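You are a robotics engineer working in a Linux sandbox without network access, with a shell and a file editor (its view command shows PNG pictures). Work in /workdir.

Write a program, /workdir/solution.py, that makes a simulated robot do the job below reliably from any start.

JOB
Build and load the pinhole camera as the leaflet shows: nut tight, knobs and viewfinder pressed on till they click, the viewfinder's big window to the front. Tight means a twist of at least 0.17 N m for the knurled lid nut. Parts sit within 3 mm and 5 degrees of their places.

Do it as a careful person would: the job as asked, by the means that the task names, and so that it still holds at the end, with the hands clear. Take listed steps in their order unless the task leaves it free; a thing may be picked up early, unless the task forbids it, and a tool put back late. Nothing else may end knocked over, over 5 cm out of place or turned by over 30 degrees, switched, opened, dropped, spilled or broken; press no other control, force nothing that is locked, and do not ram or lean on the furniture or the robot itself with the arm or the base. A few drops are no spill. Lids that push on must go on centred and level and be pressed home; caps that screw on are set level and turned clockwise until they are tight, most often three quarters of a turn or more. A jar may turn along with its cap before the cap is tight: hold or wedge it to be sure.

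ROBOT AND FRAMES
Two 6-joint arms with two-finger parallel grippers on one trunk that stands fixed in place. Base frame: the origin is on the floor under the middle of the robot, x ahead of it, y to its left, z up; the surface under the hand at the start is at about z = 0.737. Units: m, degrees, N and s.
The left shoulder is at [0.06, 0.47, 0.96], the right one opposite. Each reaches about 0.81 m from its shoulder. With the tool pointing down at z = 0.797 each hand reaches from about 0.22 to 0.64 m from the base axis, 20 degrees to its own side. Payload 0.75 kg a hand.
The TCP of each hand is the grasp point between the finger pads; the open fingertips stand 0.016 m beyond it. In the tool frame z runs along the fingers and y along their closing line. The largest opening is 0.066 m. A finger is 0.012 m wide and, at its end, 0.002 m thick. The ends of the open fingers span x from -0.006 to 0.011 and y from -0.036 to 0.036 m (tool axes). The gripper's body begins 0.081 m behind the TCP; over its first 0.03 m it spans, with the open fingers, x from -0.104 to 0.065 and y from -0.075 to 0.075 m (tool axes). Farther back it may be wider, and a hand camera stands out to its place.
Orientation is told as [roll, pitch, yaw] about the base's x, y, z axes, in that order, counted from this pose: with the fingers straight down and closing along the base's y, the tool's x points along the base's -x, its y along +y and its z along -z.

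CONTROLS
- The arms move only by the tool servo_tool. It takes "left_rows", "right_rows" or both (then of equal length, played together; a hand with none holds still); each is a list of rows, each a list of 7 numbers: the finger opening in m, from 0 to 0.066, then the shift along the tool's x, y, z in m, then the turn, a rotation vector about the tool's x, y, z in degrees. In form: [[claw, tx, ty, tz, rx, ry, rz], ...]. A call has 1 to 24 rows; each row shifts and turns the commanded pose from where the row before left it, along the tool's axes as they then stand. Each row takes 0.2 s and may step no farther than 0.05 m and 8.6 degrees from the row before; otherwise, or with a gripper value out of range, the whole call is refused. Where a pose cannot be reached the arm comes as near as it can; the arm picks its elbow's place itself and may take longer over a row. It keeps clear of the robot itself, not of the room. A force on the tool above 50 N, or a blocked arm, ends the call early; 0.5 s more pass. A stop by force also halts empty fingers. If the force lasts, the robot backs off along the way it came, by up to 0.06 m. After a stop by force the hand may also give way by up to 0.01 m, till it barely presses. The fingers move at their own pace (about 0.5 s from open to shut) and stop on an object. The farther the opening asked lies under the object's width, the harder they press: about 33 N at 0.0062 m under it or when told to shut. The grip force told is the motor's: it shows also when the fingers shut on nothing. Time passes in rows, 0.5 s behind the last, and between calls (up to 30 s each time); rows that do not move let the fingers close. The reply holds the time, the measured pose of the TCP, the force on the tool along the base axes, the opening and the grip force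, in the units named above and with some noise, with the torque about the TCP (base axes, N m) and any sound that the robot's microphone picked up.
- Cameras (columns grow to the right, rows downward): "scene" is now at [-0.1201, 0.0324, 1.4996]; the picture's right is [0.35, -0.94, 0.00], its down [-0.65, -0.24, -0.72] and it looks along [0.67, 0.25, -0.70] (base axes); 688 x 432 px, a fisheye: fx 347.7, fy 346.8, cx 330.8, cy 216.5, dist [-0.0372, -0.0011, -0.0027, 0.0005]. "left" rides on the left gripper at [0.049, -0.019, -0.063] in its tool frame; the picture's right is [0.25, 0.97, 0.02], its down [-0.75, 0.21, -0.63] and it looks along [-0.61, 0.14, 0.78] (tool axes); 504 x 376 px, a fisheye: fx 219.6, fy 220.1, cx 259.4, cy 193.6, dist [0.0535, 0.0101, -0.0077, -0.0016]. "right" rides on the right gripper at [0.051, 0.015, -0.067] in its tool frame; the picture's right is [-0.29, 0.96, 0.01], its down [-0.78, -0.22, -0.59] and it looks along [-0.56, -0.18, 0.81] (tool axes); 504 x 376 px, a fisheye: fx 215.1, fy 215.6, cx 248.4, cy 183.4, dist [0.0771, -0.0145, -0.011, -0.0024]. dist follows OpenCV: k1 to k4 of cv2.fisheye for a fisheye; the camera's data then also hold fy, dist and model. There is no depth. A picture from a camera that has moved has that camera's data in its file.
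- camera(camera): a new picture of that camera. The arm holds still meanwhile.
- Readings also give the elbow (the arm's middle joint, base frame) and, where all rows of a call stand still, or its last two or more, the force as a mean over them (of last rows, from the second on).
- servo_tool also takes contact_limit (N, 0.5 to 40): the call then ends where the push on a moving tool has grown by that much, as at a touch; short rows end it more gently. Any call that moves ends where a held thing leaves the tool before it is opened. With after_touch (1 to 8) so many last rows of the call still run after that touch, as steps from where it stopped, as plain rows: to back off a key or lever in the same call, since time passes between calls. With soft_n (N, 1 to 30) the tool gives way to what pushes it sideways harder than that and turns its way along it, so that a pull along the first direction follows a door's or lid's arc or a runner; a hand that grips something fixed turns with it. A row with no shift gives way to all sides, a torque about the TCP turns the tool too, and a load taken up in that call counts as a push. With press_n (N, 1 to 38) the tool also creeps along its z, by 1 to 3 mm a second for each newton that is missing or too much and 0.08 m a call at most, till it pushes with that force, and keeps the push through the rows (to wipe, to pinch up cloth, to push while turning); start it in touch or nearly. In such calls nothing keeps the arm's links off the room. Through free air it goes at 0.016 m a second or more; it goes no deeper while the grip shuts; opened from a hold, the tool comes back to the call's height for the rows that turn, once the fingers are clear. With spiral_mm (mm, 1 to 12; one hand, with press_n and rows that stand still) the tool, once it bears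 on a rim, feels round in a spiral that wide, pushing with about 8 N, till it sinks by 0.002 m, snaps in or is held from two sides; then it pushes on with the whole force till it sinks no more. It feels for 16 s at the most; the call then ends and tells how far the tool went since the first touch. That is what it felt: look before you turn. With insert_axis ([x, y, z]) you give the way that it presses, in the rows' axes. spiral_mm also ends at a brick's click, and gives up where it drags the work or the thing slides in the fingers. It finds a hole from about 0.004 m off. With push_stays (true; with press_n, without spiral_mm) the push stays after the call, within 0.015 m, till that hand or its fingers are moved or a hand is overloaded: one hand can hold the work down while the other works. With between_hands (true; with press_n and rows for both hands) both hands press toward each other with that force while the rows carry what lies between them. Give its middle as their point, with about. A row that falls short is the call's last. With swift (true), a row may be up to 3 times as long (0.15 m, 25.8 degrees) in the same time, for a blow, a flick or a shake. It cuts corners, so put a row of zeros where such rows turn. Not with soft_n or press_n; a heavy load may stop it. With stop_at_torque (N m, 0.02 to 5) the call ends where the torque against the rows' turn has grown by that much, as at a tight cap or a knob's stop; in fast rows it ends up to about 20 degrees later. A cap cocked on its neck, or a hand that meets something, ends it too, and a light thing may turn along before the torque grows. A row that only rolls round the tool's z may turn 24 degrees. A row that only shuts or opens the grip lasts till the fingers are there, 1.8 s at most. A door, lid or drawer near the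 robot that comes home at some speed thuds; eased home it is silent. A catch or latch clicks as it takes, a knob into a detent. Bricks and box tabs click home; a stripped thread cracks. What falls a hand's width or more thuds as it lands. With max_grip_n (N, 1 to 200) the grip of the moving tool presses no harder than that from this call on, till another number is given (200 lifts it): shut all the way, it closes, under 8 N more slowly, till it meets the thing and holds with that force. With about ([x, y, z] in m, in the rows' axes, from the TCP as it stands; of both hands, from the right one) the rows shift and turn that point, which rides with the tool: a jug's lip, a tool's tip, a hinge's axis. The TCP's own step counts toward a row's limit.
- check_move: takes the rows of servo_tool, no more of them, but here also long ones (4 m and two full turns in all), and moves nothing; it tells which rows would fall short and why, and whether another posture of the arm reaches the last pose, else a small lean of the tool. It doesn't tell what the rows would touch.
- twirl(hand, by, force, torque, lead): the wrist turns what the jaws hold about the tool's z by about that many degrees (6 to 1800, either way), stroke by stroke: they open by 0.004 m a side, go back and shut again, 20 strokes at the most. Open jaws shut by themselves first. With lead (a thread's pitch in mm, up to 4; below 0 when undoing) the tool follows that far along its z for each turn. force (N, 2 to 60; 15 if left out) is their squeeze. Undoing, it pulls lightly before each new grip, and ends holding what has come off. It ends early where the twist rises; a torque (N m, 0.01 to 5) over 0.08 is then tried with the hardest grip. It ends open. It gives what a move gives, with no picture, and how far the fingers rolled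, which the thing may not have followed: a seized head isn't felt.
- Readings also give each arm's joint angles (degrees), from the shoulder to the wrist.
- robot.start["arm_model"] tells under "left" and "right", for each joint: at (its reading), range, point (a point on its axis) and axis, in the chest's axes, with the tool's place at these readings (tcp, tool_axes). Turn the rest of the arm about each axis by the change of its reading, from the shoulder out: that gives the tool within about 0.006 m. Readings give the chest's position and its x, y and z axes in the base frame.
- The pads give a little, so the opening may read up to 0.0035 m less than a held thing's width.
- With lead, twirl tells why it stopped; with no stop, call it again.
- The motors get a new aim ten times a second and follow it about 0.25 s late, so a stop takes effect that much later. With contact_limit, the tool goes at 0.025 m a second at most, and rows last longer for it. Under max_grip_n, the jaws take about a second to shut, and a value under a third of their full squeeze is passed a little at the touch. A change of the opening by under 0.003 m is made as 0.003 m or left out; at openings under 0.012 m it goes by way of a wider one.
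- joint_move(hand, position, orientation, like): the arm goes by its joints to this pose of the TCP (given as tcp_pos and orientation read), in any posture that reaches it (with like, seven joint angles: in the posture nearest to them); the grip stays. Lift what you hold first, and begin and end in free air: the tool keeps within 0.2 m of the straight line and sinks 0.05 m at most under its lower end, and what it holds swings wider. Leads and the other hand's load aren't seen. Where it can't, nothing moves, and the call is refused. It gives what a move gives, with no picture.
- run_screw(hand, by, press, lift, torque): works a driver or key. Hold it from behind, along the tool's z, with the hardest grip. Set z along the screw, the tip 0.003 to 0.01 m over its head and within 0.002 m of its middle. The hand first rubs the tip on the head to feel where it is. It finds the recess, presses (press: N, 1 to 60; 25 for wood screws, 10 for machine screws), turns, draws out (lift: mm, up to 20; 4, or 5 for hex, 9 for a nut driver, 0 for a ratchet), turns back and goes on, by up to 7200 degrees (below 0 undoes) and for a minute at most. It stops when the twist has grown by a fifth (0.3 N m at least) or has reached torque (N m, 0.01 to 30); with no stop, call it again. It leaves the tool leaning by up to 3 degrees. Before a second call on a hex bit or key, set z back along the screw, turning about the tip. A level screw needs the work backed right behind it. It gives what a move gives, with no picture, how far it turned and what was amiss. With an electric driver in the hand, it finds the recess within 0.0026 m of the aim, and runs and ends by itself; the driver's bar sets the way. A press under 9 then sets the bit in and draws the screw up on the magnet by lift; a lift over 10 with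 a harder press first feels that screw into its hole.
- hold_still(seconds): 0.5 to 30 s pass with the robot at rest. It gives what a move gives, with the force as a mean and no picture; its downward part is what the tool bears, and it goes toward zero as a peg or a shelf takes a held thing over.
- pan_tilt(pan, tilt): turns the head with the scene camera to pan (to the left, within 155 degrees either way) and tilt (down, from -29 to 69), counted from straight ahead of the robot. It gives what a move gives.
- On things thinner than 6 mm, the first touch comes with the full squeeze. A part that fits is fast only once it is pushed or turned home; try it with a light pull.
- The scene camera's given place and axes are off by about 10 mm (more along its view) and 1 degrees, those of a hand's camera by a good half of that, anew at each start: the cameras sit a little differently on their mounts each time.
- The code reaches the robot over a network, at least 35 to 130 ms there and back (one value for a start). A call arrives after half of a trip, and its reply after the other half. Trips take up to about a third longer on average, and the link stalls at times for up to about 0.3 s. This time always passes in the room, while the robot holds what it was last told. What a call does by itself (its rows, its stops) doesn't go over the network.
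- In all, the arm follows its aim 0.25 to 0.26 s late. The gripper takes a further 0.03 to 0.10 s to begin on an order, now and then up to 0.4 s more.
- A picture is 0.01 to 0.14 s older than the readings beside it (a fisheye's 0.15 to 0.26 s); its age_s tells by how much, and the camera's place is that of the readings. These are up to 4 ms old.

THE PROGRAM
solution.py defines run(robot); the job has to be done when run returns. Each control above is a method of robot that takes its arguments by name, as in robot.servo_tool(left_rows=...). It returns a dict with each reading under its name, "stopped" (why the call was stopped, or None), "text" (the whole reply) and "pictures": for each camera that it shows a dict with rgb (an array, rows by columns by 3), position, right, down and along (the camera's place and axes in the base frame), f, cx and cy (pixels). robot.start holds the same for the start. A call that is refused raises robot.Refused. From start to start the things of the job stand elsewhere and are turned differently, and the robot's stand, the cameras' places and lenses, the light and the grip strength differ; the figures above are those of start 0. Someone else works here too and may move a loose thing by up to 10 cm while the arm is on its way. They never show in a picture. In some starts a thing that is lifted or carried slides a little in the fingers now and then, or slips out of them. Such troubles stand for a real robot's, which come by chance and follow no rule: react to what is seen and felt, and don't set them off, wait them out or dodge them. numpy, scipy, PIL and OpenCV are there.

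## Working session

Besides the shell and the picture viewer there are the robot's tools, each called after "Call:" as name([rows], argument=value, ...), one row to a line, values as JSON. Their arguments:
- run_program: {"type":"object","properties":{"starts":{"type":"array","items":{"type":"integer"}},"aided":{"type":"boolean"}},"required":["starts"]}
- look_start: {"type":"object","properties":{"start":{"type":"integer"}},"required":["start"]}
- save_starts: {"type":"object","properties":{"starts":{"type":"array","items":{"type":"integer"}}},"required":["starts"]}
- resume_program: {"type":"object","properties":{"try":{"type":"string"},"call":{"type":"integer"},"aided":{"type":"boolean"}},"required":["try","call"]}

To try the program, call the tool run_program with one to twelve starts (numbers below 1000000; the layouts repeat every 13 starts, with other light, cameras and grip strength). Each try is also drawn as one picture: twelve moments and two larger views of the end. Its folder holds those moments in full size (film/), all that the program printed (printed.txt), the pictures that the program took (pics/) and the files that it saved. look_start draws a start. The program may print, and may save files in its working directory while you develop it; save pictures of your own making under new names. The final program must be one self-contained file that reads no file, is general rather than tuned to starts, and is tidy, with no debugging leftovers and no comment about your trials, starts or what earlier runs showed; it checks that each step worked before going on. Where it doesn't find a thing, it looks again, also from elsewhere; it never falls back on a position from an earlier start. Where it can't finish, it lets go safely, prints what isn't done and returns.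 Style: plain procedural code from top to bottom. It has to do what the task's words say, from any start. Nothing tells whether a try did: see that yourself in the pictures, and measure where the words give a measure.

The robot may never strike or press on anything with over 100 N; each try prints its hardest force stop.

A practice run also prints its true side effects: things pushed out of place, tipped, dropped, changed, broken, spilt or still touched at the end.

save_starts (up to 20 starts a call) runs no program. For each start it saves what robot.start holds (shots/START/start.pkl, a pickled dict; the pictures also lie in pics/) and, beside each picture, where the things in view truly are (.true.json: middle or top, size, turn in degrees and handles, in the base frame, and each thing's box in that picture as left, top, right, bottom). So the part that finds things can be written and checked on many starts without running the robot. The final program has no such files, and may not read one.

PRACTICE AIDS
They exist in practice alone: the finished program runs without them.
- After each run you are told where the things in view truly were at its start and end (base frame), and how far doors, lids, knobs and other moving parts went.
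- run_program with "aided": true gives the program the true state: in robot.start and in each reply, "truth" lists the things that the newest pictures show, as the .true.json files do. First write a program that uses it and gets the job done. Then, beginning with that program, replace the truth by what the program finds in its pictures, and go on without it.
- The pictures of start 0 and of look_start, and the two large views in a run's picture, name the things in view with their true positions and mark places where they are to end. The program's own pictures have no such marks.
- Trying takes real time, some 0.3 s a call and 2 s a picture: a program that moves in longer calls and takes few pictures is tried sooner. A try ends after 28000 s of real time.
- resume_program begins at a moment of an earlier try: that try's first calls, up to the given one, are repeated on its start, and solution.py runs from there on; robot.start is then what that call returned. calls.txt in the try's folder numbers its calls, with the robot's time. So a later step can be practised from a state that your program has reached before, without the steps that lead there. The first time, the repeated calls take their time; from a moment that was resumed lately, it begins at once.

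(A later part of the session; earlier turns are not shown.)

```bash
cd /workdir && cat src/d_arm.py src/f_space.py
```

```text
# ---------------------------------------------------------------- the arms' kinematics

SIDE = {"left": -1, "right": 1}
SHOULDER = {"left": np.array([0.06, 0.47, 0.96]), "right": np.array([0.06, -0.47, 0.96])}
UPPER_ARM = np.array([0.05955, 0, 0.3])
FOREARM = 0.3
WRIST = 0.1997
LOWEST = np.array([-100, -60, 27, -168, 12, -168]) * DEG
HIGHEST = np.array([100, 66, 150, 168, 120, 168]) * DEG
SAG = np.array([0, 1.5, 0.3, 0, 0, 0]) * DEG              # how far a joint rests from its aim, at half a metre's reach
PLAY = np.array([0.17, 1.1, 0.4, 0.17, 0.17, 0.15]) * DEG   # how far its aim must lead before it moves
IDLE_TORQUES = np.array([0, 0.8, 0])
STIFFNESS = np.array([120, 150, 250, 60, 60, 16.0])         # N m per radian


def arm_frames(hand, q):
    """Pose of each joint and of the tool, and the joints' axes."""
    s = SIDE[hand]
    steps = ((SHOULDER[hand], s * Z, q[0]), (0 * X, Y, q[1]), (UPPER_ARM, Y, q[2] - np.pi / 2),
             (FOREARM * X, s * X, q[3]), (0 * X, Y, q[4]), (0 * X, s * X, q[5]), (WRIST * X, Y, np.pi / 2))
    pose, poses, axes = np.eye(4), [], []
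    for link, axis, angle in steps:
        joint = turn(axis * angle)
        joint[:3, 3] = link
        pose = pose @ joint
        poses.append(pose)
        axes.append(pose[:3, :3] @ axis)
    return poses, np.array(axes[:6])


def arm_pose(hand, q):
    return arm_frames(hand, q)[0][-1]


def arm_jacobian(hand, q, point=(0, 0, 0)):
    """Motion of a point of the tool (given in tool axes) and the tool's turn, per joint."""
    poses, axes = arm_frames(hand, q)
    levers = apply(poses[-1], point) - np.array([p[:3, 3] for p in poses[:6]])
    return np.vstack([np.cross(axes, levers).T, axes.T])


def arm_angles(hand, pose):
    """Joint angles for a tool pose, or None beyond the arm's length."""
    wrist = pose[:3, 3] - WRIST * pose[:3, 2] - SHOULDER[hand]
    far, upper = length(wrist), length(UPPER_ARM)
    if not 0.1 < far < upper + FOREARM:
        return None
    from_up = np.arccos(wrist[2] / far)
    shoulder = from_up - np.arccos((upper ** 2 + far ** 2 - FOREARM ** 2) / (2 * upper * far)) - np.arctan2(*UPPER_ARM[::2])
    forearm = from_up + np.arccos((FOREARM ** 2 + far ** 2 - upper ** 2) / (2 * FOREARM * far))
    m = (turn(Z * heading(wrist)) @ turn(Y * (forearm - np.pi / 2))).T @ pose @ turn(-Y * np.pi / 2)
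    s = SIDE[hand]
    return np.array([s * heading(wrist), shoulder, forearm - shoulder, s * np.arctan2(m[1, 0], -m[2, 0]),
                     np.arccos(np.clip(m[0, 0], -1, 1)), s * np.arctan2(m[0, 1], m[0, 2])])


def angles_for(job, hand, pose, slack=0.0):
    """The joint readings that put the real tool at a pose, or None. slack widens the joints' ranges."""
    q = arm_angles(hand, pose)
    if q is None:
        return None
    q = wrap(q - job[hand]["offsets"])
    return q if np.all(q > LOWEST - slack) and np.all(q < HIGHEST + slack) else None


def tool_pose(job, hand, q=None):
    """Where the tool really is, by the calibrated arm."""
    return arm_pose(hand, (job[hand]["q"] if q is None else q) + job[hand]["offsets"])


# ---------------------------------------------------------------- moving soft joints with friction

def read_pose(reading, hand):
    pose = shift(reading[hand + "_tcp_pos"])
    pose[:3, :3] = Rotation.from_euler("xyz", reading[hand + "_orientation"], degrees=True).as_matrix() * (-1, 1, -1)
    return pose


def take_reading(job, reading):
    """Keep a reply's joint angles (refined by the finer TCP reading), openings, motor torques and sounds."""
    job["reading"] = reading
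    for hand in HANDS:
        arm = job[hand]
        q = np.delete(reading[hand + "_joint angles"], 2) * DEG
        weights = 1 / np.repeat([0.05 * MM, 0.03 * DEG], 3)
        slopes = arm_jacobian(hand, q) * weights[:, None]
        miss = gap(arm_pose(hand, q), read_pose(reading, hand)) * weights
        arm["q"] = q + np.linalg.solve(slopes.T @ slopes + np.eye(6) / (0.05 * DEG) ** 2, slopes.T @ miss)
        arm["width"] = reading[hand + "_grip_width"]
        arm["torques"] = arm_jacobian(hand, arm["q"], -WRIST * Z)[:3].T @ reading.get(hand + "_mean force", reading[hand + "_force"])
    job["sounds"] += [reading["heard"]] if "heard" in reading else []
    return reading


def load_share(hand, q):
    """Sag and friction of the shoulder grow with the arm's reach."""
    share = np.ones(6)
    share[1] = length(apply(arm_pose(hand, q), -0.13 * Z)[:2] - SHOULDER[hand][:2]) / 0.5
    return share


def find_aim(job, hand):
    """After the robot has set its own aim, work out from the motor torques where that lies."""
    arm = job[hand]
    take_reading(job, job["robot"].servo_tool(**{hand + "_rows": [[arm["claw"], 0, 0, 0, 0, 0, 0]] * 5}))
    lead = -SAG * load_share(hand, arm["q"])
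    lead[1:3] -= (arm["torques"][1:3] - IDLE_TORQUES[1:]) / STIFFNESS[1:3]
    arm.update(lead=-SAG, aim_q=arm["q"] + lead, aim=arm_pose(hand, arm["q"] + lead))


def strained(job, hand):
    """Whether an arm's motors work against more than their friction and their load."""
    arm = job[hand]
    most = np.array([2.5, 5.8, 4.3]) * np.maximum(load_share(hand, arm["q"])[:3], 1) + np.array([0, 2.5, 1.5]) * (arm["holds"] == "body")
    return bool(np.any(np.abs(arm["torques"][:3] - IDLE_TORQUES) > most))


def send(job, hand, aims, pace=0.04, **options):
    """Lead the arm's aim through joint angles. Gives False if the call was cut short."""
    arm = job[hand]
    steps = []
    aim, last = arm["aim"], arm["aim_q"]
    for goal in aims:
        pieces = [arm_pose(hand, q) for q in np.linspace(last, goal, 7)]
        speed = 6 * np.abs([gap(a, b) for a, b in zip(pieces, pieces[1:])])
        count = max(np.linalg.norm(speed[:, :3], axis=1).max() / pace, np.linalg.norm(speed[:, 3:], axis=1).max() / min(8 * DEG, 8 * pace))
        for q in np.linspace(last, goal, int(count) + 2)[1:]:
            row = gap(np.eye(4), inv(aim) @ arm_pose(hand, q)) * (count > 0)
            row = np.concatenate([row[:3].round(4), (row[3:] / DEG).round(2)])
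            aim = aim @ shift(row[:3]) @ turn(row[3:] * DEG)
            steps.append(([float(arm["claw"]), *row.tolist()], aim, q))
        last = goal
    for first in range(0, len(steps), 24):
        chunk = steps[first:first + 24]
        reply = take_reading(job, job["robot"].servo_tool(**{hand + "_rows": [s[0] for s in chunk]}, **options))
        _, arm["aim"], arm["aim_q"] = chunk[-1]
        if reply["stopped"] or "out of reach" in reply["text"]:
            find_aim(job, hand)
            return False
    return True


def learn_leads(job, hand, before, goal, way):
    """From how the joints that were driven one way missed their goals, learn their sag and friction and where their aims lie."""
    arm, share = job[hand], load_share(hand, goal)
    most = 0.8 * DEG + 0.15 * np.abs(goal - before)[:3].max()
    stuck = way * (arm["q"] - before) < 0.02 * DEG
    miss = (np.clip((goal - arm["q"]) / share, -most, most) + stuck * way * 0.02 * DEG) * (way != 0)
    turned_round = (way != arm["way"]) & (np.abs(goal - before) > 0.6 * DEG)
    widening = np.clip(arm["play"] + 0.15 * miss * way * turned_round, 0.6 * PLAY, 1.5 * PLAY) - arm["play"]
    lead = arm["lead"] + 0.8 * miss - widening * way
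    arm.update(play=arm["play"] + widening, lead=np.clip(lead, -1.3 * SAG - 0.3 * DEG, -0.7 * SAG + 0.3 * DEG))
    if np.any(lead != arm["lead"]):
        arm["aim_q"] = arm["aim_q"] - (lead - arm["lead"]) * share
        arm["aim"] = arm_pose(hand, arm["aim_q"])


def drive(job, hand, path, pace=0.04, joints=np.ones(6, bool), free=True):
    """Take some joints through a path, leading their aims by sag and friction; the others keep their aims.

    Gives False if the move was cut short or, where it was to end in free air, ends against something."""
    arm = job[hand]
    before = last = arm["q"]
    aims, way = [], arm["way"] * ~joints
    for q in path:
        moving = joints & (np.abs(q - last) > 0.03 * DEG)
        way, last = np.where(moving, np.sign(q - last), way), np.where(moving, q, last)
        lead = (arm["lead"] + way * arm["play"]) * load_share(hand, q)
        if len(path) > 1 and not aims:
            aims.append(np.where(joints, before + lead, arm["aim_q"]))
        aims.append(np.where(joints, q + lead, arm["aim_q"]))
    went = send(job, hand, aims + [aims[-1]] * 3, pace) and not (free and strained(job, hand))
    if went and free:
        learn_leads(job, hand, before, last, way * joints)
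    note("  STRAINED", hand, arm["torques"][:3]) if not went else None
    arm["way"] = way
    return went


def pause(job, hand, rows=1):
    return send(job, hand, [job[hand]["aim_q"]] * rows)


def relax(job, hand):
    """Let an arm rest where it is, pushing no way."""
    return drive(job, hand, [job[hand]["q"]], 0.01, free=False)


def set_claw(job, hand, opening, **options):
    job[hand]["claw"] = float(np.clip(opening, 0, OPEN))
    return send(job, hand, [job[hand]["aim_q"]] * 2, **options)


def glide(job, hand, goal, pace=0.02, free=True, start=None):
    """Move the tool along a straight line, from where it is unless another start is given."""
    start = tool_pose(job, hand) if start is None else start
    step = gap(start, goal)
    count = int(max(length(step[:3]) / 0.02, length(step[3:]) / (7 * DEG))) + 2
    path = [angles_for(job, hand, moved(start, step * k / count), 5 * DEG) for k in range(1, count + 1)]
    path = [q for q in path if q is not None]
    return bool(path) and drive(job, hand, path, pace, free=free)


def landing(job, hand, goal, point):
    """For a point of the tool: its height over its goal, its miss if the shoulder alone lowered it, and its motion per joint."""
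    miss = gap(tool_pose(job, hand) @ shift(point), goal @ shift(point))
    slopes = arm_jacobian(hand, job[hand]["q"] + job[hand]["offsets"], point)
    return -miss[2], miss - slopes[:, 1] * miss[2] / slopes[2, 1], slopes


def wrist_step(slopes, miss):
    """The step of the wrist's joints and the shoulder that makes up a miss in place and heading."""
    step = np.zeros(6)
    step[[1, 3, 4, 5]] = np.linalg.lstsq(slopes[np.ix_([0, 1, 2, 5], [1, 3, 4, 5])], miss[[0, 1, 2, 5]], rcond=0.01)[0]
    return step


def settle(job, hand, goal, point, within, over=0.0, leeway=1.5 * MM, tries=10):
    """Nudge the joints, last those of the wrist alone, till a point of the tool hangs at a height over where goal has it."""
    for attempt in range(tries + 1):
        height, miss, slopes = landing(job, hand, goal, point)
        step = wrist_step(slopes, miss)
        askew = length((miss - slopes @ step)[3:]) > 0.7 * DEG + 8 * within
        level = abs(height - over) < leeway and (over == 0 or job[hand]["way"][1] > 0)
        lift = over - height if over == 0 else over + 1.5 * leeway - height if height < over - 0.5 * leeway else min(over - height, -MM)
        if length(miss[:2]) < within and abs(miss[5]) < 0.1 * DEG + 10 * within and level and not askew:
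            return True
        if askew:
            step = np.linalg.solve(slopes.T @ slopes + 1e-6 * np.eye(6), slopes.T @ miss)
        step[1] = (step[1] + lift / slopes[2, 1]) * (askew or not level)
        least = np.append(np.array([0.6 * MM] * 3 + [0.5 * within] * 2) / np.linalg.norm(slopes[:3, :5], axis=0), 0.2 * DEG)
        step = step * min(0.85, 4 * DEG / (np.abs(step).max() + 1e-9)) * (np.abs(step) > least)
        if attempt == tries or not drive(job, hand, [job[hand]["q"] + step], joints=step != 0):
            break
    return False


def sink(job, hand, depth):
    """Lower the tool with the shoulder alone. Where something stops it, it bears on that with half a newton per mm left."""
    arm = job[hand]
    step = np.eye(6)[1] * -depth / arm_jacobian(hand, arm["q"] + arm["offsets"])[2, 1]
    return drive(job, hand, [arm["q"] + step], 0.004, step != 0, False)
# ---------------------------------------------------------------- keeping clear of things

def finger_skin():
    """Balls (x, y, z, radius) that cover one finger; y counts from its pad."""
    balls = []
    for back in np.array([0, 3, 7, 12, 18, 25, 35, 47, 60, 75.4]) * MM:
        corners = FINGER_TIP + (FINGER_ROOT - FINGER_TIP) * back / (75.4 * MM)
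        corners[:, 0] = np.where(corners[:, 0] < 0, np.minimum(corners[:, 0], -6 * MM), np.maximum(corners[:, 0], 10 * MM))
        ring = np.vstack([corners, (corners + np.roll(corners, 1, 0)) / 2])
        balls += [(*point, 0.1 * back) for point in ring]
    return np.array(balls)


def ball_block(xs, ys, zs, radius):
    return np.array([(x, y, z, radius) for x in xs for y in ys for z in zs]) * MM


FINGER_SKIN = finger_skin()
HAND_SKIN = np.vstack([ball_block((-14, 14), range(-63, 64, 21), (-97, -122), 20),       # the fingers' rail
                       ball_block((-82, -50), (-10, 10), (-103, -132), 26),               # the block on its back
                       ball_block([45], (-12, 12), [-98], 22), ball_block([0], [0], (-160, -200), 48)])
PLATFORM = (0.2, 0.84)          # front and top of the plate that the arms stand on
JOINT_LEVERS = (0.6, 0.6, 0.4, 0.25, 0.25, 0.1)
PARKED = np.array([0, -35, 110, 0, 95, 0]) * DEG


def hand_skin(job, hand, width):
    fingers = FINGER_SKIN + (0, width / 2, 0, 0)
    return np.vstack([fingers, fingers * (1, -1, 1, 1), HAND_SKIN, np.append(job[hand]["mount"][:3, 3], 20 * MM)])


def part_skin(job, name, pose, radius=0.0):
    points = job["shapes"][name]["edge_points"]
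    points = apply(pose, points[::len(points) // 150 + 1])
    return np.column_stack([points, np.full(len(points), radius)])


def carried(pose, balls):
    return np.column_stack([apply(pose, balls[:, :3]), balls[:, 3]])


def arm_skin(job, hand, q):
    """Balls that cover the forearm, the hand and what it holds."""
    arm = job[hand]
    poses, _ = arm_frames(hand, q + arm["offsets"])
    balls = [carried(poses[-1], hand_skin(job, hand, arm["width"]))]
    balls.append(np.column_stack([np.linspace(poses[2][:3, 3], poses[3][:3, 3], 7), np.full(7, 45 * MM)]))
    if arm["holds"]:
        balls.append(part_skin(job, arm["holds"], poses[-1] @ arm["held"]))
    return np.vstack(balls)


def distance_to(shape, pose, points):
    """Signed distance of points from a shape."""
    local = np.abs(apply(inv(pose), points)[:, None] - shape["centres"])
    flat = np.stack([np.hypot(local[..., 0], local[..., 1]), 0 * local[..., 1], local[..., 2]], -1)
    beyond = np.where(shape["round"][:, None], flat, local) - shape["halves"]
    return (np.linalg.norm(np.maximum(beyond, 0), axis=2) + np.minimum(beyond.max(2), 0)).min(1)


def room_clearance(job, balls):
    x, z, radius = balls[:, 0], balls[:, 2], balls[:, 3]
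    return float((np.minimum(z - job["table"] - job["unknown_height"], np.maximum(x - PLATFORM[0], z - PLATFORM[1])) - radius).min())


def clearance(job, balls, ignore=()):
    """Least distance of balls from the things on the table, up to 4 cm."""
    least = 0.04
    for name, pose in job["places"].items():
        shape = job["shapes"][name]
        close = balls[np.linalg.norm(balls[:, :3] - apply(pose, shape["middle"]), axis=1) - balls[:, 3] < shape["radius"] + least]
        doubt = (0.01 if len(job["sightings"]) > 3 else 0.05) * (name == "leaflet")
        if name not in ignore and len(close):
            least = min(least, float((distance_to(shape, pose, close[:, :3]) - close[:, 3]).min()) - doubt)
    return least


def balls_apart(balls, others):
    return float((cdist(balls[:, :3], others[:, :3]) - balls[:, 3:] - others[:, 3]).min())


def arms_apart(job, hand, q):
    """Least distance of an arm at some joint angles from the other arm."""
    return balls_apart(arm_skin(job, hand, q), arm_skin(job, OTHER[hand], job[OTHER[hand]]["q"]))


def arm_clearance(job, hand, q):
    """Least distance of an arm from the room, the things and the other arm."""
    balls = arm_skin(job, hand, q)
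    return min(room_clearance(job, balls), clearance(job, balls), arms_apart(job, hand, q))


def is_clear(job, hand, a, b, ends, wanted):
    """Whether the joints can go straight from a to b with the wanted room, or near the path's ends with what these have."""
    for q in job["dice"].permutation(np.linspace(a, b, int(np.abs(b - a) @ JOINT_LEVERS / 0.022) + 2)):
        if arm_clearance(job, hand, q) < min(wanted, *(room - 3 * MM + 3 * wanted * np.abs(q - end) @ JOINT_LEVERS for end, room in ends)):
            return False
    return True


def raised(job, hand, q, height):
    """The joint angles with the wrist lifted, and drawn in where the arm is too short, the tool keeping its direction."""
    pose = tool_pose(job, hand, q)
    inward = unit((SHOULDER[hand] - pose[:3, 3]) * (1, 1, 0))
    for pull in (0, 0.15, 0.3, 0.5, 0.8):
        lifted = angles_for(job, hand, shift(height * (Z + pull * inward)) @ pose, 3 * DEG)
        if lifted is not None and np.abs(lifted - q).max() < 60 * DEG and lifted[2] > min(q[2] - 2 * DEG, 42 * DEG):
            return lifted
    return q - np.array([0, 1.7 * height, 0, 0, 0, 0])


def withdrawn(job, hand, q, height, back, aside):
    """The joint angles with the hand drawn back toward its shoulder, lifted, and swung toward its own side."""
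    pose = tool_pose(job, hand, q)
    nearer = angles_for(job, hand, shift(back * unit((SHOULDER[hand] + 0.2 * X - pose[:3, 3]) * (1, 1, 0))) @ pose, 3 * DEG)
    q = raised(job, hand, nearer if nearer is not None and np.abs(nearer - q).max() < 80 * DEG else q, height)
    return q - np.array([2 * aside, 0, 0, 0, 0, 0])


DETOURS = [(0.05, 0, 0), (0.1, 0, 0), (0.01, 0.06, 0), (0.01, 0, 0.05), (0.16, 0, 0), (0.05, 0.07, 0), (0.06, 0, 0.07),
           (0.03, 0.13, 0), (0.02, 0, 0.14), (0.1, 0.15, 0), (0.12, 0, 0.14), (0.06, 0.1, 0.15)]


def detours(job, hand, q, extra):
    """Postures to pass through on leaving or nearing one: drawn back in set ways, then some extra ones at random."""
    for detour in DETOURS:
        yield withdrawn(job, hand, q, *detour)
    for _ in range(extra):
        yield np.clip(q + (job["dice"].normal(size=6) - np.eye(6)[1]) * (0.12, 0.12, 0.18, 0.1, 0.1, 0.1), LOWEST, HIGHEST)


def route(job, hand, goal):
    """A path to joint angles, higher or wider where the direct one passes close to something. None if all are blocked."""
    start = job[hand]["q"]
    ends = [(q, arm_clearance(job, hand, q)) for q in (start, goal)]
    for wanted, extra in ((0.035, 0), (0.02, 20), (0.008, 40)) if arms_apart(job, hand, goal) > 4 * MM else ():
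        if is_clear(job, hand, start, goal, ends, wanted):
            return [(start + goal) / 2, goal]
        corners = ([], [])
        for pair in zip(detours(job, hand, start, extra), detours(job, hand, goal, extra)):
            for side, (end, corner) in enumerate(zip((start, goal), pair)):
                if is_clear(job, hand, end, corner, ends, wanted):
                    corners[side].append(corner)
                    for partner in corners[1 - side][:14]:
                        first, second = (partner, corner) if side else (corner, partner)
                        if is_clear(job, hand, first, second, ends, wanted):
                            return [first] * 3 + [second] * 3 + [(second + 2 * goal) / 3, goal]
    note("  no path", hand)
    return None


def back_off(job, hand):
    """Draw an arm back a little from what it pushes against."""
    arm = job[hand]
    push = arm["aim_q"] - arm["lead"] - arm["q"]
    drive(job, hand, [arm["q"] - push * 0.015 / max(0.015, np.abs(push) @ JOINT_LEVERS)], 0.01, free=False)


def draw_in(job, hand):
    """Raise a stretched arm by its shoulder, then bend its elbow: under a load, the friction of both at once reads as a collision."""
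    bend = 59 * DEG - job[hand]["q"][2]
    for joint, angle in ((1, -0.6 * bend - 8 * DEG), (2, bend)) if bend > 5 * DEG else ():
        tool, swung = tool_pose(job, hand), tool_pose(job, hand, job[hand]["q"] + angle * np.eye(6)[joint])
        goal = angles_for(job, hand, shift(apply(swung - tool, -WRIST * Z)) @ tool, 5 * DEG)
        if goal is None or not drive(job, hand, [goal], 0.008, np.arange(6) != 3 - joint) or not relax(job, hand):
            break


def travel(job, hand, goal):
    """Take an arm to joint angles by a free path, slowly with the heavy body. Gives whether it got there."""
    path = None if goal is None else route(job, hand, goal)
    went = path is not None and drive(job, hand, path, 0.012 if job[hand]["holds"] == "body" else 0.04)
    if path and not went and strained(job, hand):
        back_off(job, hand)
    return went and (np.abs(job[hand]["q"] - goal) @ JOINT_LEVERS < 0.02 or drive(job, hand, [goal]))


def park(job, hand):
    return np.abs(job[hand]["q"] - PARKED).max() < 5 * DEG or travel(job, hand, PARKED)


def make_way(job, hand):
    """Park the other arm to leave the table to this one, which goes first if it blocks that."""
    return park(job, OTHER[hand]) or park(job, hand) and park(job, OTHER[hand])


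# ---------------------------------------------------------------- choosing where to look from

def tool_axes(bearing, lean, spin):
    """The tool leaning from straight down toward a bearing, and spun about its own axis."""
    return turn(Z * bearing) @ turn(-Y * lean) @ turn(Z * spin) @ np.diag([-1.0, 1, -1, 1])


def hidden_by_things(job, eye, point, ignore):
    way = unit(point - eye)[None]
    return any(cast(job["shapes"][name], apply(inv(pose), eye), way @ pose[:3, :3])[0][0] < length(point - eye)
               for name, pose in job["places"].items() if name not in ignore)


def look_poses(job, hand, point, distance, slope, bearing, ignore, room):
    """Free postures, best first, that show a point from about a distance, looking down at about a slope and along a bearing."""
    mount = job[hand]["mount"]
    sight = unit(np.array([0.0, 0, 0.06]) - mount[:3, 3])
    outward = heading(point - SHOULDER[hand])
    options = []
    for lean, side in [(0, 0)] + [(a, b) for a in (15, 30, 45, 60, 75) for b in range(-90, 91, 30 if a < 40 else 15)]:
        for spin in range(-160, 161, 20 if lean < 20 else 40):
            axes = tool_axes(outward + side * DEG, lean * DEG, spin * DEG)
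            way = axes[:3, :3] @ sight
            cost = 2 * abs(np.arcsin(-way[2]) - slope) + 0.2 * lean * DEG
            cost += 0 if bearing is None else 2.5 * np.cos(slope) * abs(wrap(heading(way) - bearing))
            for farther in (0, 0.03, 0.07) if cost < 2.5 else ():
                eye = point - way * (distance + farther)
                q = angles_for(job, hand, shift(eye - axes[:3, :3] @ mount[:3, 3]) @ axes)
                if q is not None:
                    options.append((cost + 9 * farther + 0.1 * np.abs(q - job[hand]["q"]).max(), q, eye))
    for _, q, eye in sorted(options, key=lambda option: option[0]):
        if not hidden_by_things(job, eye, point, ignore) and arm_clearance(job, hand, q) >= room:
            if all(arms_apart(job, hand, q + np.eye(6)[1] * tilt * DEG) > room / 2 for tilt in (-2.5, 2.5)):   # the other may rise or sink
                yield q


def look_at(job, hand, point, distance, slope=55 * DEG, bearing=None, ignore=(), room=0.02):
    """Take a picture of a point with a hand's camera. None if the hand gets nowhere near."""
    for _ in range(2):
        for _, q in zip(range(4), look_poses(job, hand, point, distance, slope, bearing, ignore, room)):
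            if travel(job, hand, q):
                return snap(job, hand)
        park(job, hand)
    return None


def nearest_first(point):
    """The hands, the one on a point's side first."""
    return HANDS if point[1] > 0 else HANDS[::-1]
```

```bash
cd /workdir && cat src/i_handle.py
```

```text
# ---------------------------------------------------------------- picking up and setting down

def freedom(pose, shifts, turns, about=(0, 0, 0), axes=np.eye(3)):
    """Steps (mm and degrees, along given axes) that a pose may take; the turns are about a point of its own frame."""
    lever = -pose[:3, :3] @ about
    steps = [np.append(axis * size * MM, 0 * X) for axis, size in zip(axes.T, shifts)]
    return np.array(steps + [np.append(np.cross(axis, lever), axis) * size * DEG for axis, size in zip(axes.T, turns)]).T


def surroundings(job, name):
    """All other things, as (shape, pose) pairs."""
    held = {job[hand]["holds"]: tool_pose(job, hand) @ job[hand]["held"] for hand in HANDS if job[hand]["holds"]}
    return [(job["shapes"][other], pose) for other, pose in {**job["places"], **held}.items() if other != name]


def refit(job, views, name, pose, steps, enough=0.7, tries=8):
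    """The best fit of a thing's edges near a pose, from several starts if the first is poor."""
    best = None
    for guess in np.random.default_rng(1).normal(size=(tries, steps.shape[1])) * np.linspace(0, 1.5, tries)[:, None] ** 0.5:
        found = fit_edges(views, job["shapes"][name], moved(pose, steps @ guess), steps, surroundings(job, name), (10, 6, 3, 2), pose)
        if best is None or found["share"] > best["share"] + 0.02:
            best = found
        if best["share"] > enough:
            break
    return best


def update_place(job, views, name, spread=4):
    """Fit a resting thing near its known place. Gives whether it is there. A part in a holder keeps the place of its nest."""
    pose, middle = job["places"][name], job["shapes"][name]["middle"]
    found = refit(job, views, name, pose, freedom(pose, (spread, spread, 1.5 * len(views)), (0.4, 0.4, spread)))
    note("  place", name, found["share"], found["count"], gap(pose, found["pose"])[:3] / MM, gap(pose, found["pose"])[3:] / DEG)
    if holder_of(job, name):
        return found["share"] > SEEN and length((apply(found["pose"], middle) - apply(pose, middle))[:2]) < 7 * MM
    if found["share"] > SEEN:
        job["places"][name] = found["pose"]
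    return found["share"] > SEEN


def update_holder(job, views, holder):
    """Fit a holder near its known place, by its colour too, and move what stands in it along. Gives whether it was seen."""
    before, inside = job["places"][holder], [name for name in job["places"] if holder_of(job, name) == holder]
    fits = [fit_resting(job, views, holder, before @ shift(0.011 * way), 3) for way in (0 * X, X, -X, Y, -Y)]
    job["places"][holder] = max(fits, key=merit)["pose"]
    seen = update_place(job, views, holder, 1.5)
    note("  holder moved", gap(before, job["places"][holder]) / UNITS)
    for name in inside:
        job["places"][name] = job["places"][holder] @ inv(before) @ job["places"][name]
    return seen


def update_held(job, views, hand):
    """Fit the pose of the held part in the fingers, and keep the fit if it is good."""
    arm, tool = job[hand], tool_pose(job, hand)
    pose = tool @ arm["held"]
    steps = freedom(pose, (2.5, 0.4, 1.5), (2.5, 3, 1), apply(inv(arm["held"]), PAD - 4 * MM * Z), tool[:3, :3])
    found = refit(job, views, arm["holds"], pose, steps, 0.6)
    note("  held", arm["holds"], found["share"], found["count"], gap(arm["held"], inv(tool) @ found["pose"])[:3] / MM, gap(arm["held"], inv(tool) @ found["pose"])[3:] / DEG)
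    if found["share"] > 0.8 * SEEN:
        arm["held"] = inv(tool) @ found["pose"]
    return found["share"] > 0.8 * SEEN


def squeezed(held, grasp):
    """The pose in the tool that a part takes when the pads centre and square it."""
    pinch = apply(held, grasp["pinch"])
    closing = held[:3, :3] @ grasp["closing"]
    return shift(pinch * (1, 0, 1)) @ turn(np.cross(closing, Y)) @ shift(-pinch) @ held


def close_on(job, hand, name, grasp, pose):
    """Shut the fingers on a part at a pose. Gives whether they hold it."""
    arm = job[hand]
    set_claw(job, hand, 0)
    pause(job, hand, 2)
    note("  closed", name, arm["width"] / MM, grasp["width"] / MM, gap(inv(grasp["pose"]), inv(tool_pose(job, hand)) @ pose)[:3] / MM)
    if abs(arm["width"] + 1.5 * MM - grasp["width"]) > 4 * MM:
        return False
    arm.update(holds=name, held=squeezed(inv(tool_pose(job, hand)) @ pose, grasp), taken_from=pose,
               held_width=grasp["width"], grip_width=arm["width"])
    job["places"].pop(name, None)
    return True


def still_holds(job, hand):
    arm = job[hand]
    return bool(arm["holds"]) and arm["width"] > max(0.2 * MM, min(0.5 * arm["grip_width"], arm["grip_width"] - 3 * MM))


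def rise(job, hand, height, pace=0.01):
    return height <= 0 or glide(job, hand, shift(height * Z) @ tool_pose(job, hand), pace)


def look_round(job, hand, posture, spins=(80, 50), count=1):
    """Go to a posture, taking some pictures with the hand turned aside and one there. None at all if the arm doesn't get there."""
    views = []
    for spin in () if posture is None else np.outer(spins, (1, -1) if posture[5] < 0 else (-1, 1)).ravel():
        turned = posture + np.eye(6)[5] * spin * DEG
        if len(views) < count and abs(turned[5]) < HIGHEST[5] and arm_clearance(job, hand, turned) > 8 * MM and travel(job, hand, turned):
            views.append(snap(job, hand))
    return views + [snap(job, hand)] if travel(job, hand, posture) else []


def come_down(job, hand, goal):
    """Lower the open fingers round a part, to a pose. Gives whether they got there."""
    glide(job, hand, shift(0.018 * Z) @ goal, 0.008)
    settle(job, hand, shift(0.018 * Z) @ goal, PAD, 1.2 * MM, 0, 3 * MM, 6)
    if length(landing(job, hand, shift(0.018 * Z) @ goal, PAD)[1][:2]) > 4 * MM:
        return False
    glide(job, hand, shift(2 * MM * Z) @ goal, 0.005)
    settle(job, hand, goal, PAD, 1.2 * MM, 0, 1.1 * MM, 10)
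    height, miss, _ = landing(job, hand, goal, PAD)
    note("  down", height / MM, miss[:2] / MM)
    return abs(height) < 3 * MM and length(miss[:2]) < 3.5 * MM


def holder_came_along(job, hand, holder):
    """Whether a holder hangs on the part that is being drawn out of it."""
    view, pose = snap(job, hand), job["places"][holder]
    nest = apply(inv(pose), job[hand]["taken_from"][:3, 3])
    step = (tool_pose(job, hand) @ job[hand]["held"] - job[hand]["taken_from"])[:3, 3]
    lifted = shift(step) @ pose
    resting = refit(job, [view], holder, pose, freedom(pose, (4, 4, 0.2), (0.1, 0.1, 4)))
    hanging = refit(job, [view], holder, lifted, freedom(lifted, (2, 2, 0.5), (5, 5, 3), nest), 0.75, 12)
    note("  came along", resting["share"], resting["count"], hanging["share"], (apply(hanging["pose"], nest) - apply(pose, nest))[2] / MM)
    return hanging["share"] > max(0.6, resting["share"] + 0.15) and (apply(hanging["pose"], nest) - apply(pose, nest))[2] > 0.6 * step[2]


def levelled(pose, point):
    """A pose that lies nearly flat, turned about a point of its own frame to lie quite flat."""
    tilt = np.cross(pose[:3, 1] * np.sign(pose[2, 1]), Z)
    return moved(pose @ shift(point), np.append(0 * X, tilt * (length(tilt) < 3.5 * DEG))) @ shift(-point)


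def pick(job, name, plan):
    """Pick a part up as planned, checking its place from just above. Gives whether the hand holds it."""
    hand, holder = plan["hand"], holder_of(job, name)
    make_way(job, hand)
    views = look_round(job, hand, angles_for(job, hand, shift(0.03 * Z) @ job["places"][name] @ plan["pose"]))
    if not views or holder and not update_holder(job, views, holder) or not update_place(job, views, name):
        forget(job, name)
        return False
    pose = levelled(job["places"][name], plan["pinch"]) if plan["by_touch"] else job["places"][name]
    goal = shift(tips_too_low(job, pose @ plan["pose"], plan["opening"]) * Z) @ pose @ plan["pose"]
    set_claw(job, hand, plan["opening"])
    if come_down(job, hand, goal) and (not plan["by_touch"] or sink(job, hand, 8 * MM)) and close_on(job, hand, name, plan, pose):
        rise(job, hand, 0.012 if name == "body" else 0.022, 0.004)
        if not (holder and still_holds(job, hand) and holder_came_along(job, hand, holder)):
            return still_holds(job, hand)
        glide(job, hand, goal, 0.004, free=False)
        job[hand]["holds"], job["places"][name] = None, pose
    set_claw(job, hand, plan["opening"])
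    rise(job, hand, 0.03)
    set_claw(job, hand, OPEN)
    return False


def let_go(job, hand, height=0.035):
    """Open the fingers a little, lift the hand clear and open it wide."""
    arm = job[hand]
    set_claw(job, hand, release_opening(arm["held_width"]))
    arm["holds"] = None
    rise(job, hand, height)
    set_claw(job, hand, OPEN)


def set_down(job, hand, pose):
    """Stand the held thing on the table at a pose."""
    arm = job[hand]
    name, goal = arm["holds"], pose @ inv(arm["held"])
    above = angles_for(job, hand, shift(0.012 * Z) @ goal, 5 * DEG)
    if not travel(job, hand, above) or not still_holds(job, hand):
        return False
    settle(job, hand, shift(0.008 * Z) @ goal, PAD, 2 * MM, 0, 2 * MM, 3)
    glide(job, hand, shift(-3 * MM * Z) @ goal, 0.003, free=False)
    job["places"][name] = shift(gap(goal, tool_pose(job, hand))[:3] * (1, 1, 0)) @ pose
    let_go(job, hand)
    return True


def free_spots(job, hand, name, pose, grasp, wanted):
    """Places on the table, nearest to a wanted one first, where a hand can stand a part that now rests at a pose."""
    upright = shift(*-pose[:2, 3], job["table"] - part_skin(job, name, pose)[:, 2].min()) @ pose
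    opening = release_opening(grasp["width"])
    room = min(0.008, hand_room(job, hand, pose @ grasp["pose"], opening, name) - 2 * MM)
    points = np.mgrid[0.27:0.62:0.03, -0.5:0.51:0.03].reshape(2, -1).T
    for x, y in points[np.argsort(np.linalg.norm(points - wanted, axis=1))]:
        spots = [shift(x, y, 0) @ turn(Z * yaw * DEG) @ upright for yaw in range(0, 360, 30)]
        costs = [posture_cost(job, hand, spot @ grasp["pose"], 0.03) for spot in spots]
        for cost, spot in sorted(zip(costs, spots), key=lambda option: option[0])[:3]:
            skin = part_skin(job, name, spot)
            if cost < np.inf and skin[:, 0].min() > 0.26 and not crowded(job, name, spot, 0.035) and not at_work_spot(job, skin):
                if hand_room(job, hand, spot @ grasp["pose"], opening, name) > room:
                    yield spot


def crowded(job, name, pose, room=0.015):
    """Whether a thing at a pose would lie too near, or on top of, another."""
    others = np.array([other[:3, 3] + 5 * MM * Z for key, other in job["places"].items() if key != name])
    return min(clearance(job, part_skin(job, name, pose), (name,)), distance_to(job["shapes"][name], pose, others).min()) < room


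def at_work_spot(job, points):
    """Whether points lie where the body is worked on."""
    return bool(np.all(np.abs(apply(inv(job["work_spot"]), points[:, :3])[:, :2]) < (0.115, 0.06), 1).any())


def put_aside(job, hand, toward):
    """Stand the held thing on a free place toward one arm, on the face it was resting on. Gives whether that worked."""
    arm = job[hand]
    spots = free_spots(job, hand, arm["holds"], arm["taken_from"], grasp_of(job, hand), (0.38, -0.2 * SIDE[toward]))
    return any(still_holds(job, hand) and set_down(job, hand, spot) for _, spot in zip(range(5), spots))


def free_hand(job, hand):
    """Empty a hand: put aside what it holds, or open it if that has slipped out."""
    if job[hand]["holds"] and not put_aside(job, hand, hand) and not still_holds(job, hand):
        note("LOST", job[hand]["holds"])
        job[hand]["holds"] = None
        rise(job, hand, 0.02)
        set_claw(job, hand, OPEN)


def move_part(job, name, plan, toward):
    """Pick a part up and stand it within easy reach of one arm, off the work spot. Gives whether that worked."""
    note("move", name, plan["hand"], float(plan["cost"]), lean_of(job["places"][name] @ plan["pose"]) / DEG, toward)
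    return pick(job, name, plan) and put_aside(job, plan["hand"], toward)


def rakings(job, name):
    """Ways to draw a part toward an arm, with the shut fingers on it if it is flat, else behind it: hand, tool pose and stroke."""
    skin = part_skin(job, name, job["places"][name])
    middle, top = apply(job["places"][name], job["shapes"][name]["middle"]), np.percentile(skin[:, 2], 75)
    flat, room = np.ptp(skin[:, 2]) < 0.016, min(4 * MM, clearance(job, skin, (name,)) - MM)
    for lean, side in sorted(np.mgrid[0:53:7.5, -90:91:30].reshape(2, -1).T, key=length):
        for hand, spin in [(hand, spin) for hand in nearest_first(middle) for spin in (0, 180, 90, -90)]:
            bearing = heading(middle - SHOULDER[hand]) + side * DEG
            away = turn(Z * bearing)[:3, 0]
            over = shift(*middle[:2], top + (6 if flat else -8) * MM) @ tool_axes(bearing, lean * DEG, spin * DEG) @ shift(-PAD)
            tools = (shift(behind * away) @ over for behind in np.arange(0, 0.08, 0.005))
            tool = next((tool for tool in tools if hand_room(job, hand, tool, 0, None) > 2 * MM), None)
            path = [shift(-drawn * away) for drawn in (0, 0.03, 0.06, 0.09)]
            if tool is not None and apply(path[-1], middle)[0] > 0.3 and all(
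                    posture_cost(job, hand, step @ tool, 0.04) < np.inf and hand_room(job, hand, step @ tool, 0, name) > MM
                    and clearance(job, carried(step, skin), (name,)) > room for step in path):
                yield hand, tool, -0.09 * away - 0.014 * flat * Z


def rake(job, name):
    """Draw a part that no hand can pinch some way toward an arm, if one reaches it."""
    for _, (hand, tool, stroke) in zip(range(3), rakings(job, name)):
        note("rake", name, hand, lean_of(tool) / DEG, stroke / MM)
        if make_way(job, hand) and travel(job, hand, angles_for(job, hand, shift(0.04 * Z) @ tool)):
            set_claw(job, hand, 0)
            if come_down(job, hand, tool) and sink(job, hand, MM - stroke[2]):
                glide(job, hand, shift(stroke) @ tool, 0.005, free=False, start=shift(stroke[2] * Z) @ tool)
            rise(job, hand, 0.04)
            set_claw(job, hand, OPEN)
            break


def move_to(job, name, goals):
    """Stand a thing at the first of some poses that a hand can take it to. Gives whether that worked."""
    for goal in goals:
        plan = plan_grasp(job, name, lambda hand, grasp: posture_cost(job, hand, goal @ grasp["pose"], 0.03))
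        note("move to", goal[:2, 3] / MM, heading(goal[:, 0]) / DEG, plan and (plan["hand"], round(float(plan["cost"]), 2), round(lean_of(job["places"][name] @ plan["pose"]) / DEG)))
        if plan:
            hand = plan["hand"]
            if not pick(job, name, plan):
                return False
            update_held(job, [snap(job, hand)], hand)
            draw_in(job, hand)
            if set_down(job, hand, goal) and not update_place(job, [snap(job, hand)], name, 8):
                forget(job, name)
            return name in job["places"]
    return False
```

```bash
cd /workdir && cat src/b_shapes.py && cat dev/ed.py && cat s && cat n
```

```text
# ---------------------------------------------------------------- the kit's shapes, in mm at nominal size

PAINTS = {                      # colour relative to the table top
    "table": (0.92, 0.92, 0.92), "wood": (0.44, 0.32, 0.23), "hollow": (0.06, 0.04, 0.02), "brass": (0.6, 0.43, 0.12),
    "pale": (0.73, 0.6, 0.47), "steel": (0.25, 0.24, 0.24), "black": (0.18, 0.18, 0.18), "yellow": (0.79, 0.62, 0.14),
    "green": (0.25, 0.4, 0.29), "red": (0.5, 0.19, 0.17), "beech": (0.86, 0.71, 0.53), "oak": (0.68, 0.54, 0.37),
    "chrome": (0.7, 0.7, 0.7), "polished": (0.55, 0.38, 0.1), "shade": (0.26, 0.18, 0.08), "print": (0.6, 0.55, 0.5),
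}
COLOURS = np.array(list(PAINTS.values()))
BLACK, CHROME = (list(PAINTS).index(paint) for paint in ("black", "chrome"))
GLOSSY = [list(PAINTS).index(paint) for paint in ("chrome", "polished", "print", "oak", "beech")]   # these may look dark or light
TONE_SPREADS = np.array([(0.6, 0.12 + 0.2 * (r - g) / r, 0.12 + 0.3 * (g - b) / g) for r, g, b in COLOURS])
TONE_SPREADS[GLOSSY[:3]] = (1.2, 0.2, 0.2), (1.5, 0.25, 0.5), (1.0, 0.3, 0.4)
EDGE_NOISE = 0.35               # pixels
SEEN, SURE = 0.45, 0.65         # shares of an outline that have to be found
TOP = 72.0                      # the body's rim
LID = 8.0                       # the lid's thickness


def box(x0, x1, y0, y1, z0, z1, paint):
    return [(None, (x0, y0, z0), (x1, y1, z1), paint)]


def rod(x, y, radius, z0, z1, paint):
    return [(2, (x - radius, y - radius, z0), (x + radius, y + radius, z1), paint)]


def boss(z, radius, y0, y1, paint):
    return [(1, (-radius, y0, z - radius), (radius, y1, z + radius), paint)]


def opening(x0, x1, y0, y1, paint="hollow", layer=1):
    return box(x0, x1, y0, y1, TOP - 1, TOP + 0.02 * layer, paint)


def lid_hole(x, y, radius):
    return rod(x, y, radius, -0.02, LID + 0.02, "shade")


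def mirrored(solids):
    return solids + [(axis, (-hi[0], *lo[1:]), (-lo[0], *hi[1:]), paint) for axis, lo, hi, paint in solids]


REEL_ENDS = rod(0, 0, 12.45, 0, 2, "black") + rod(0, 0, 12.45, 60, 62, "black") + rod(0, 0, 5.3, 61, 62.02, "hollow")
SOLIDS = {
    "body": box(-75, 75, -28, 28, 1.4, TOP, "wood") + opening(-33, 33, -22.9, -7.15) + opening(-33, 33, 2.15, 23)
    + rod(0, -2.5, 2.9, TOP, 90.1, "brass") + box(31, 65.4, -28.3, -27, 15.4, 27.4, "brass")
    + mirrored(opening(42.6, 69.67, -7.5, 19.5) + opening(32, 42, 15.15, 23) + opening(41, 43, 15.15, 19.5)
               + opening(32, 35.56, 7.55, 11.47) + rod(56.35, -18.2, 1.8, TOP, 77.7, "brass")
               + opening(15.5, 19.1, -22.9, -17, "steel", 2) + opening(12.45, 16, -20.05, -17, "steel", 2)
               + box(14.1, 18, -35.8, -28, 16.1, 62.2, "pale") + box(10.6, 15, -35.8, -33.1, 16.1, 62.2, "pale")),
    "film": REEL_ENDS + rod(0, 0, 11.7, 2, 60, "yellow") + rod(0, 0, 11.8, 21.5, 40.5, "green"),
    "spool": REEL_ENDS + rod(0, 0, 6.4, 2, 60, "black"),
    "mask": mirrored(box(28.4, 35, -1.5, 1.5, 0, 64, "black")) + box(-35, 35, -1.5, 1.5, 60.5, 64, "black")
    + box(-35, 35, -1.5, 1.5, 0, 3.5, "black"),
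    "plate": box(-15, 15, -0.8, 0.8, 0, 64, "brass") + boss(32, 5.8, -1, 1, "black"),
    "shutter": box(-13, 13, -2, 2, 0, 68, "red") + boss(51.6, 3.8, -7, -2, "brass"),
    "lid": box(-75, 75, -28, 28, 0, LID, "beech") + rod(-29, 0, 3.3, LID, 13, "brass") + lid_hole(0, -2.55, 3.2)
    + mirrored(lid_hole(56, 5.85, 3.5) + lid_hole(56, -18.1, 2.55)),
    "nut": rod(0, 0, 10.85, 0, 11, "polished") + rod(0, 0, 3.2, -0.02, 11.02, "hollow"),
    "knob": rod(0, 0, 3.2, 0, 15, "chrome") + rod(0, 0, 7, 15, 17.7, "black") + rod(0, 0, 10.85, 17.7, 28, "black"),
    "finder": box(-8.85, 8.85, -13, 13, 7.7, 21, "chrome") + box(-8.8, 8.8, -12.9, 12.9, 0, 7.7, "chrome")
    + box(-7.5, 7.5, -13.2, -12, 8.8, 19.3, "black") + boss(13.8, 3.1, 12, 13.2, "black"),
    "slide holder": box(-45, 45, -62, 62, 0, 16, "oak"),
    "knob holder": box(-42, 42, -18, 18, 0, 18, "oak"),
}
SOLIDS["second knob"] = SOLIDS["knob"]


def make_shape(solids, scale):
    """Solids in metres (boxes, and rods along an axis), with points along all their edges."""
    solids = [(axis, np.array(lo) * scale * MM, np.array(hi) * scale * MM, list(PAINTS).index(p)) for axis, lo, hi, p in solids]
    lows, highs = np.array([s[1] for s in solids]), np.array([s[2] for s in solids])
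    low, high = lows.min(0), highs.max(0)
    spacing = float(np.clip(length(high - low) / 80, 0.8 * MM, 2 * MM))
    points, ways = [], []
    for axis, lo, hi, _ in solids:
        if axis is not None:
            along, radius = np.eye(3)[axis], (hi[0] - lo[0]) / 2
            a = np.linspace(0, 2 * np.pi, max(12, int(2 * np.pi * radius / spacing)), endpoint=False)[:, None]
            out = np.cos(a) * X + np.sin(a) * np.cross(along, X)
            for sign in (-1, 1):
                points.append((lo + hi + sign * along * (hi - lo)) / 2 + radius * out)
                ways.append(np.cross(along, out))
            continue
        for k in range(3):
            count = int(np.ceil((hi[k] - lo[k]) / spacing))
            for first in (lo, hi):
                for second in (lo, hi):
                    p = np.zeros((count, 3))
                    p[:, k] = lo[k] + (np.arange(count) + 0.5) / count * (hi[k] - lo[k])
                    p[:, k - 1], p[:, k - 2] = first[k - 1], second[k - 2]
                    points.append(p)
                    ways.append(np.tile(np.eye(3)[k], (count, 1)))
    return {"solids": solids, "low": low, "high": high, "middle": (low + high) / 2, "radius": length(high - low) / 2 + MM,
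            "centres": (lows + highs) / 2, "halves": (highs - lows) / 2, "round": np.array([s[0] == 2 for s in solids]),
            "spacing": spacing, "edge_points": np.vstack(points), "edge_ways": np.vstack(ways)}
import os;os.chdir('/workdir')
def sub(f,*pairs):
    s=open(f).read()
    for a,b in zip(pairs[::2],pairs[1::2]):
        assert a in s,(f,a); s=s.replace(a,b)
    open(f,'w').write(s)
def between(f,a,b,new):
    s=open(f).read();i=s.index(a);j=s.index(b,i) if b else len(s);open(f,'w').write(s[:i]+new+s[j:])
#!/usr/bin/env python3
# ./s 025 : one short story per start
import sys,glob,re
for d in sorted(glob.glob('/workdir/runs/%s_start*'%sys.argv[1]),key=lambda d:int(d.split('start')[-1])):
    out=[]
    for l in open(d+'/notes.txt'):
        w=l.split()
        if len(w)<2: continue
        if w[1]=='FITTED':
            m=re.search(r'FITTED (.*?) ?(TRUE off \[(.*)\] yaw (\S+) tilt (\S+)|unseen)?$',l.strip());bad=''
            if m[3]:
                o=[float(x) for x in m[3].split()]
                if sum(x*x for x in o[:2 if m[1]=='nut' else 3])>7 or int(m[5])>3 or (m[1] in('shutter','lid','finder') and abs(int(m[4]))>3): bad='!!%s y%s t%s'%([round(x) for x in o],m[4],m[5])
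            out.append('%s@%s%s'%(m[1].upper().replace('SECOND ',''),w[0],bad))
        elif w[1]=='TIGHT': out.append('TIGHT:%s,z%s'%(w[2][0],(re.findall(r'(\S+) *\]',l) or [''])[0]))
        elif w[1] in('fetch','seat'): out.append(w[1][0])
        elif w[1]=='entered': out.append('e')
        elif w[1]=='stroke': out.append('/')
        elif w[1]=='survey': out.append('survey@'+w[0]+re.sub(r"'|\[\]|WRONG \D* 1\d mm -?\d deg|,",'',' '.join(w[2:])).replace('[]','').strip())
        elif w[1]=='INJECTED': out.append('drop@'+w[0])
        elif w[1] in('STRAINED','LOST') and out and out[-1].startswith('drop@'): pass
        elif w[1] in('move','meeting','forget','LOST','STRAINED','SKIPPED','rake'): out.append(w[1]+':'+w[2]+'@'+w[0])
        elif w[1]=='CRASH': out.append(l.strip()[-400:])
        elif w[1]=='REPLY' and 'snap' not in l and "'taken'" not in l: out.append(w[0]+('LEFT' if 'left the tool' in l else 'FORCE' if 'its limit' in l else ' '.join(w[3:])[:80]))
        elif w[1]=='cpu': out.append('END@'+w[0])
    print(d.split('start')[-1]+':',re.sub(r'(?<= [fse/]) (?=[fse/] )','',' '.join(out)),'|',open(d+'/printed.txt').read().strip()[:30])
#!/usr/bin/env python3
# ./n 019_5 [from [to [exclude-regex]]]
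import sys,glob,re
d=sorted(glob.glob('/workdir/runs/'+sys.argv[1].replace('_','_start')))[-1]
A=sys.argv[2:]+[None]*3
def f(m):
    return '['+' '.join(('%.1f'%float(x)).replace('-0.0','0').replace('.0','') if re.match(r'^-?[\d.]+(e-?\d+)?$',x) else x for x in m.group(1).replace(',',' ').split())+']'
for l in open(d+'/notes.txt').read().split('\n'):
    k=l.split(' ')[0]
    if not k.isdigit() or "'taken'" in l or re.search(r"{'stops so far': '[^']*'}",l) or not int(A[0] or 0)<=int(k)<=int(A[1] or 1e9) or (A[2] and re.search(A[2],l)): continue
    print(re.sub(' +',' ',re.sub(r'\[([^\[\]]*)\]',f,l)))
if not A[1]: print(open(d+'/printed.txt').read(),end='')
```

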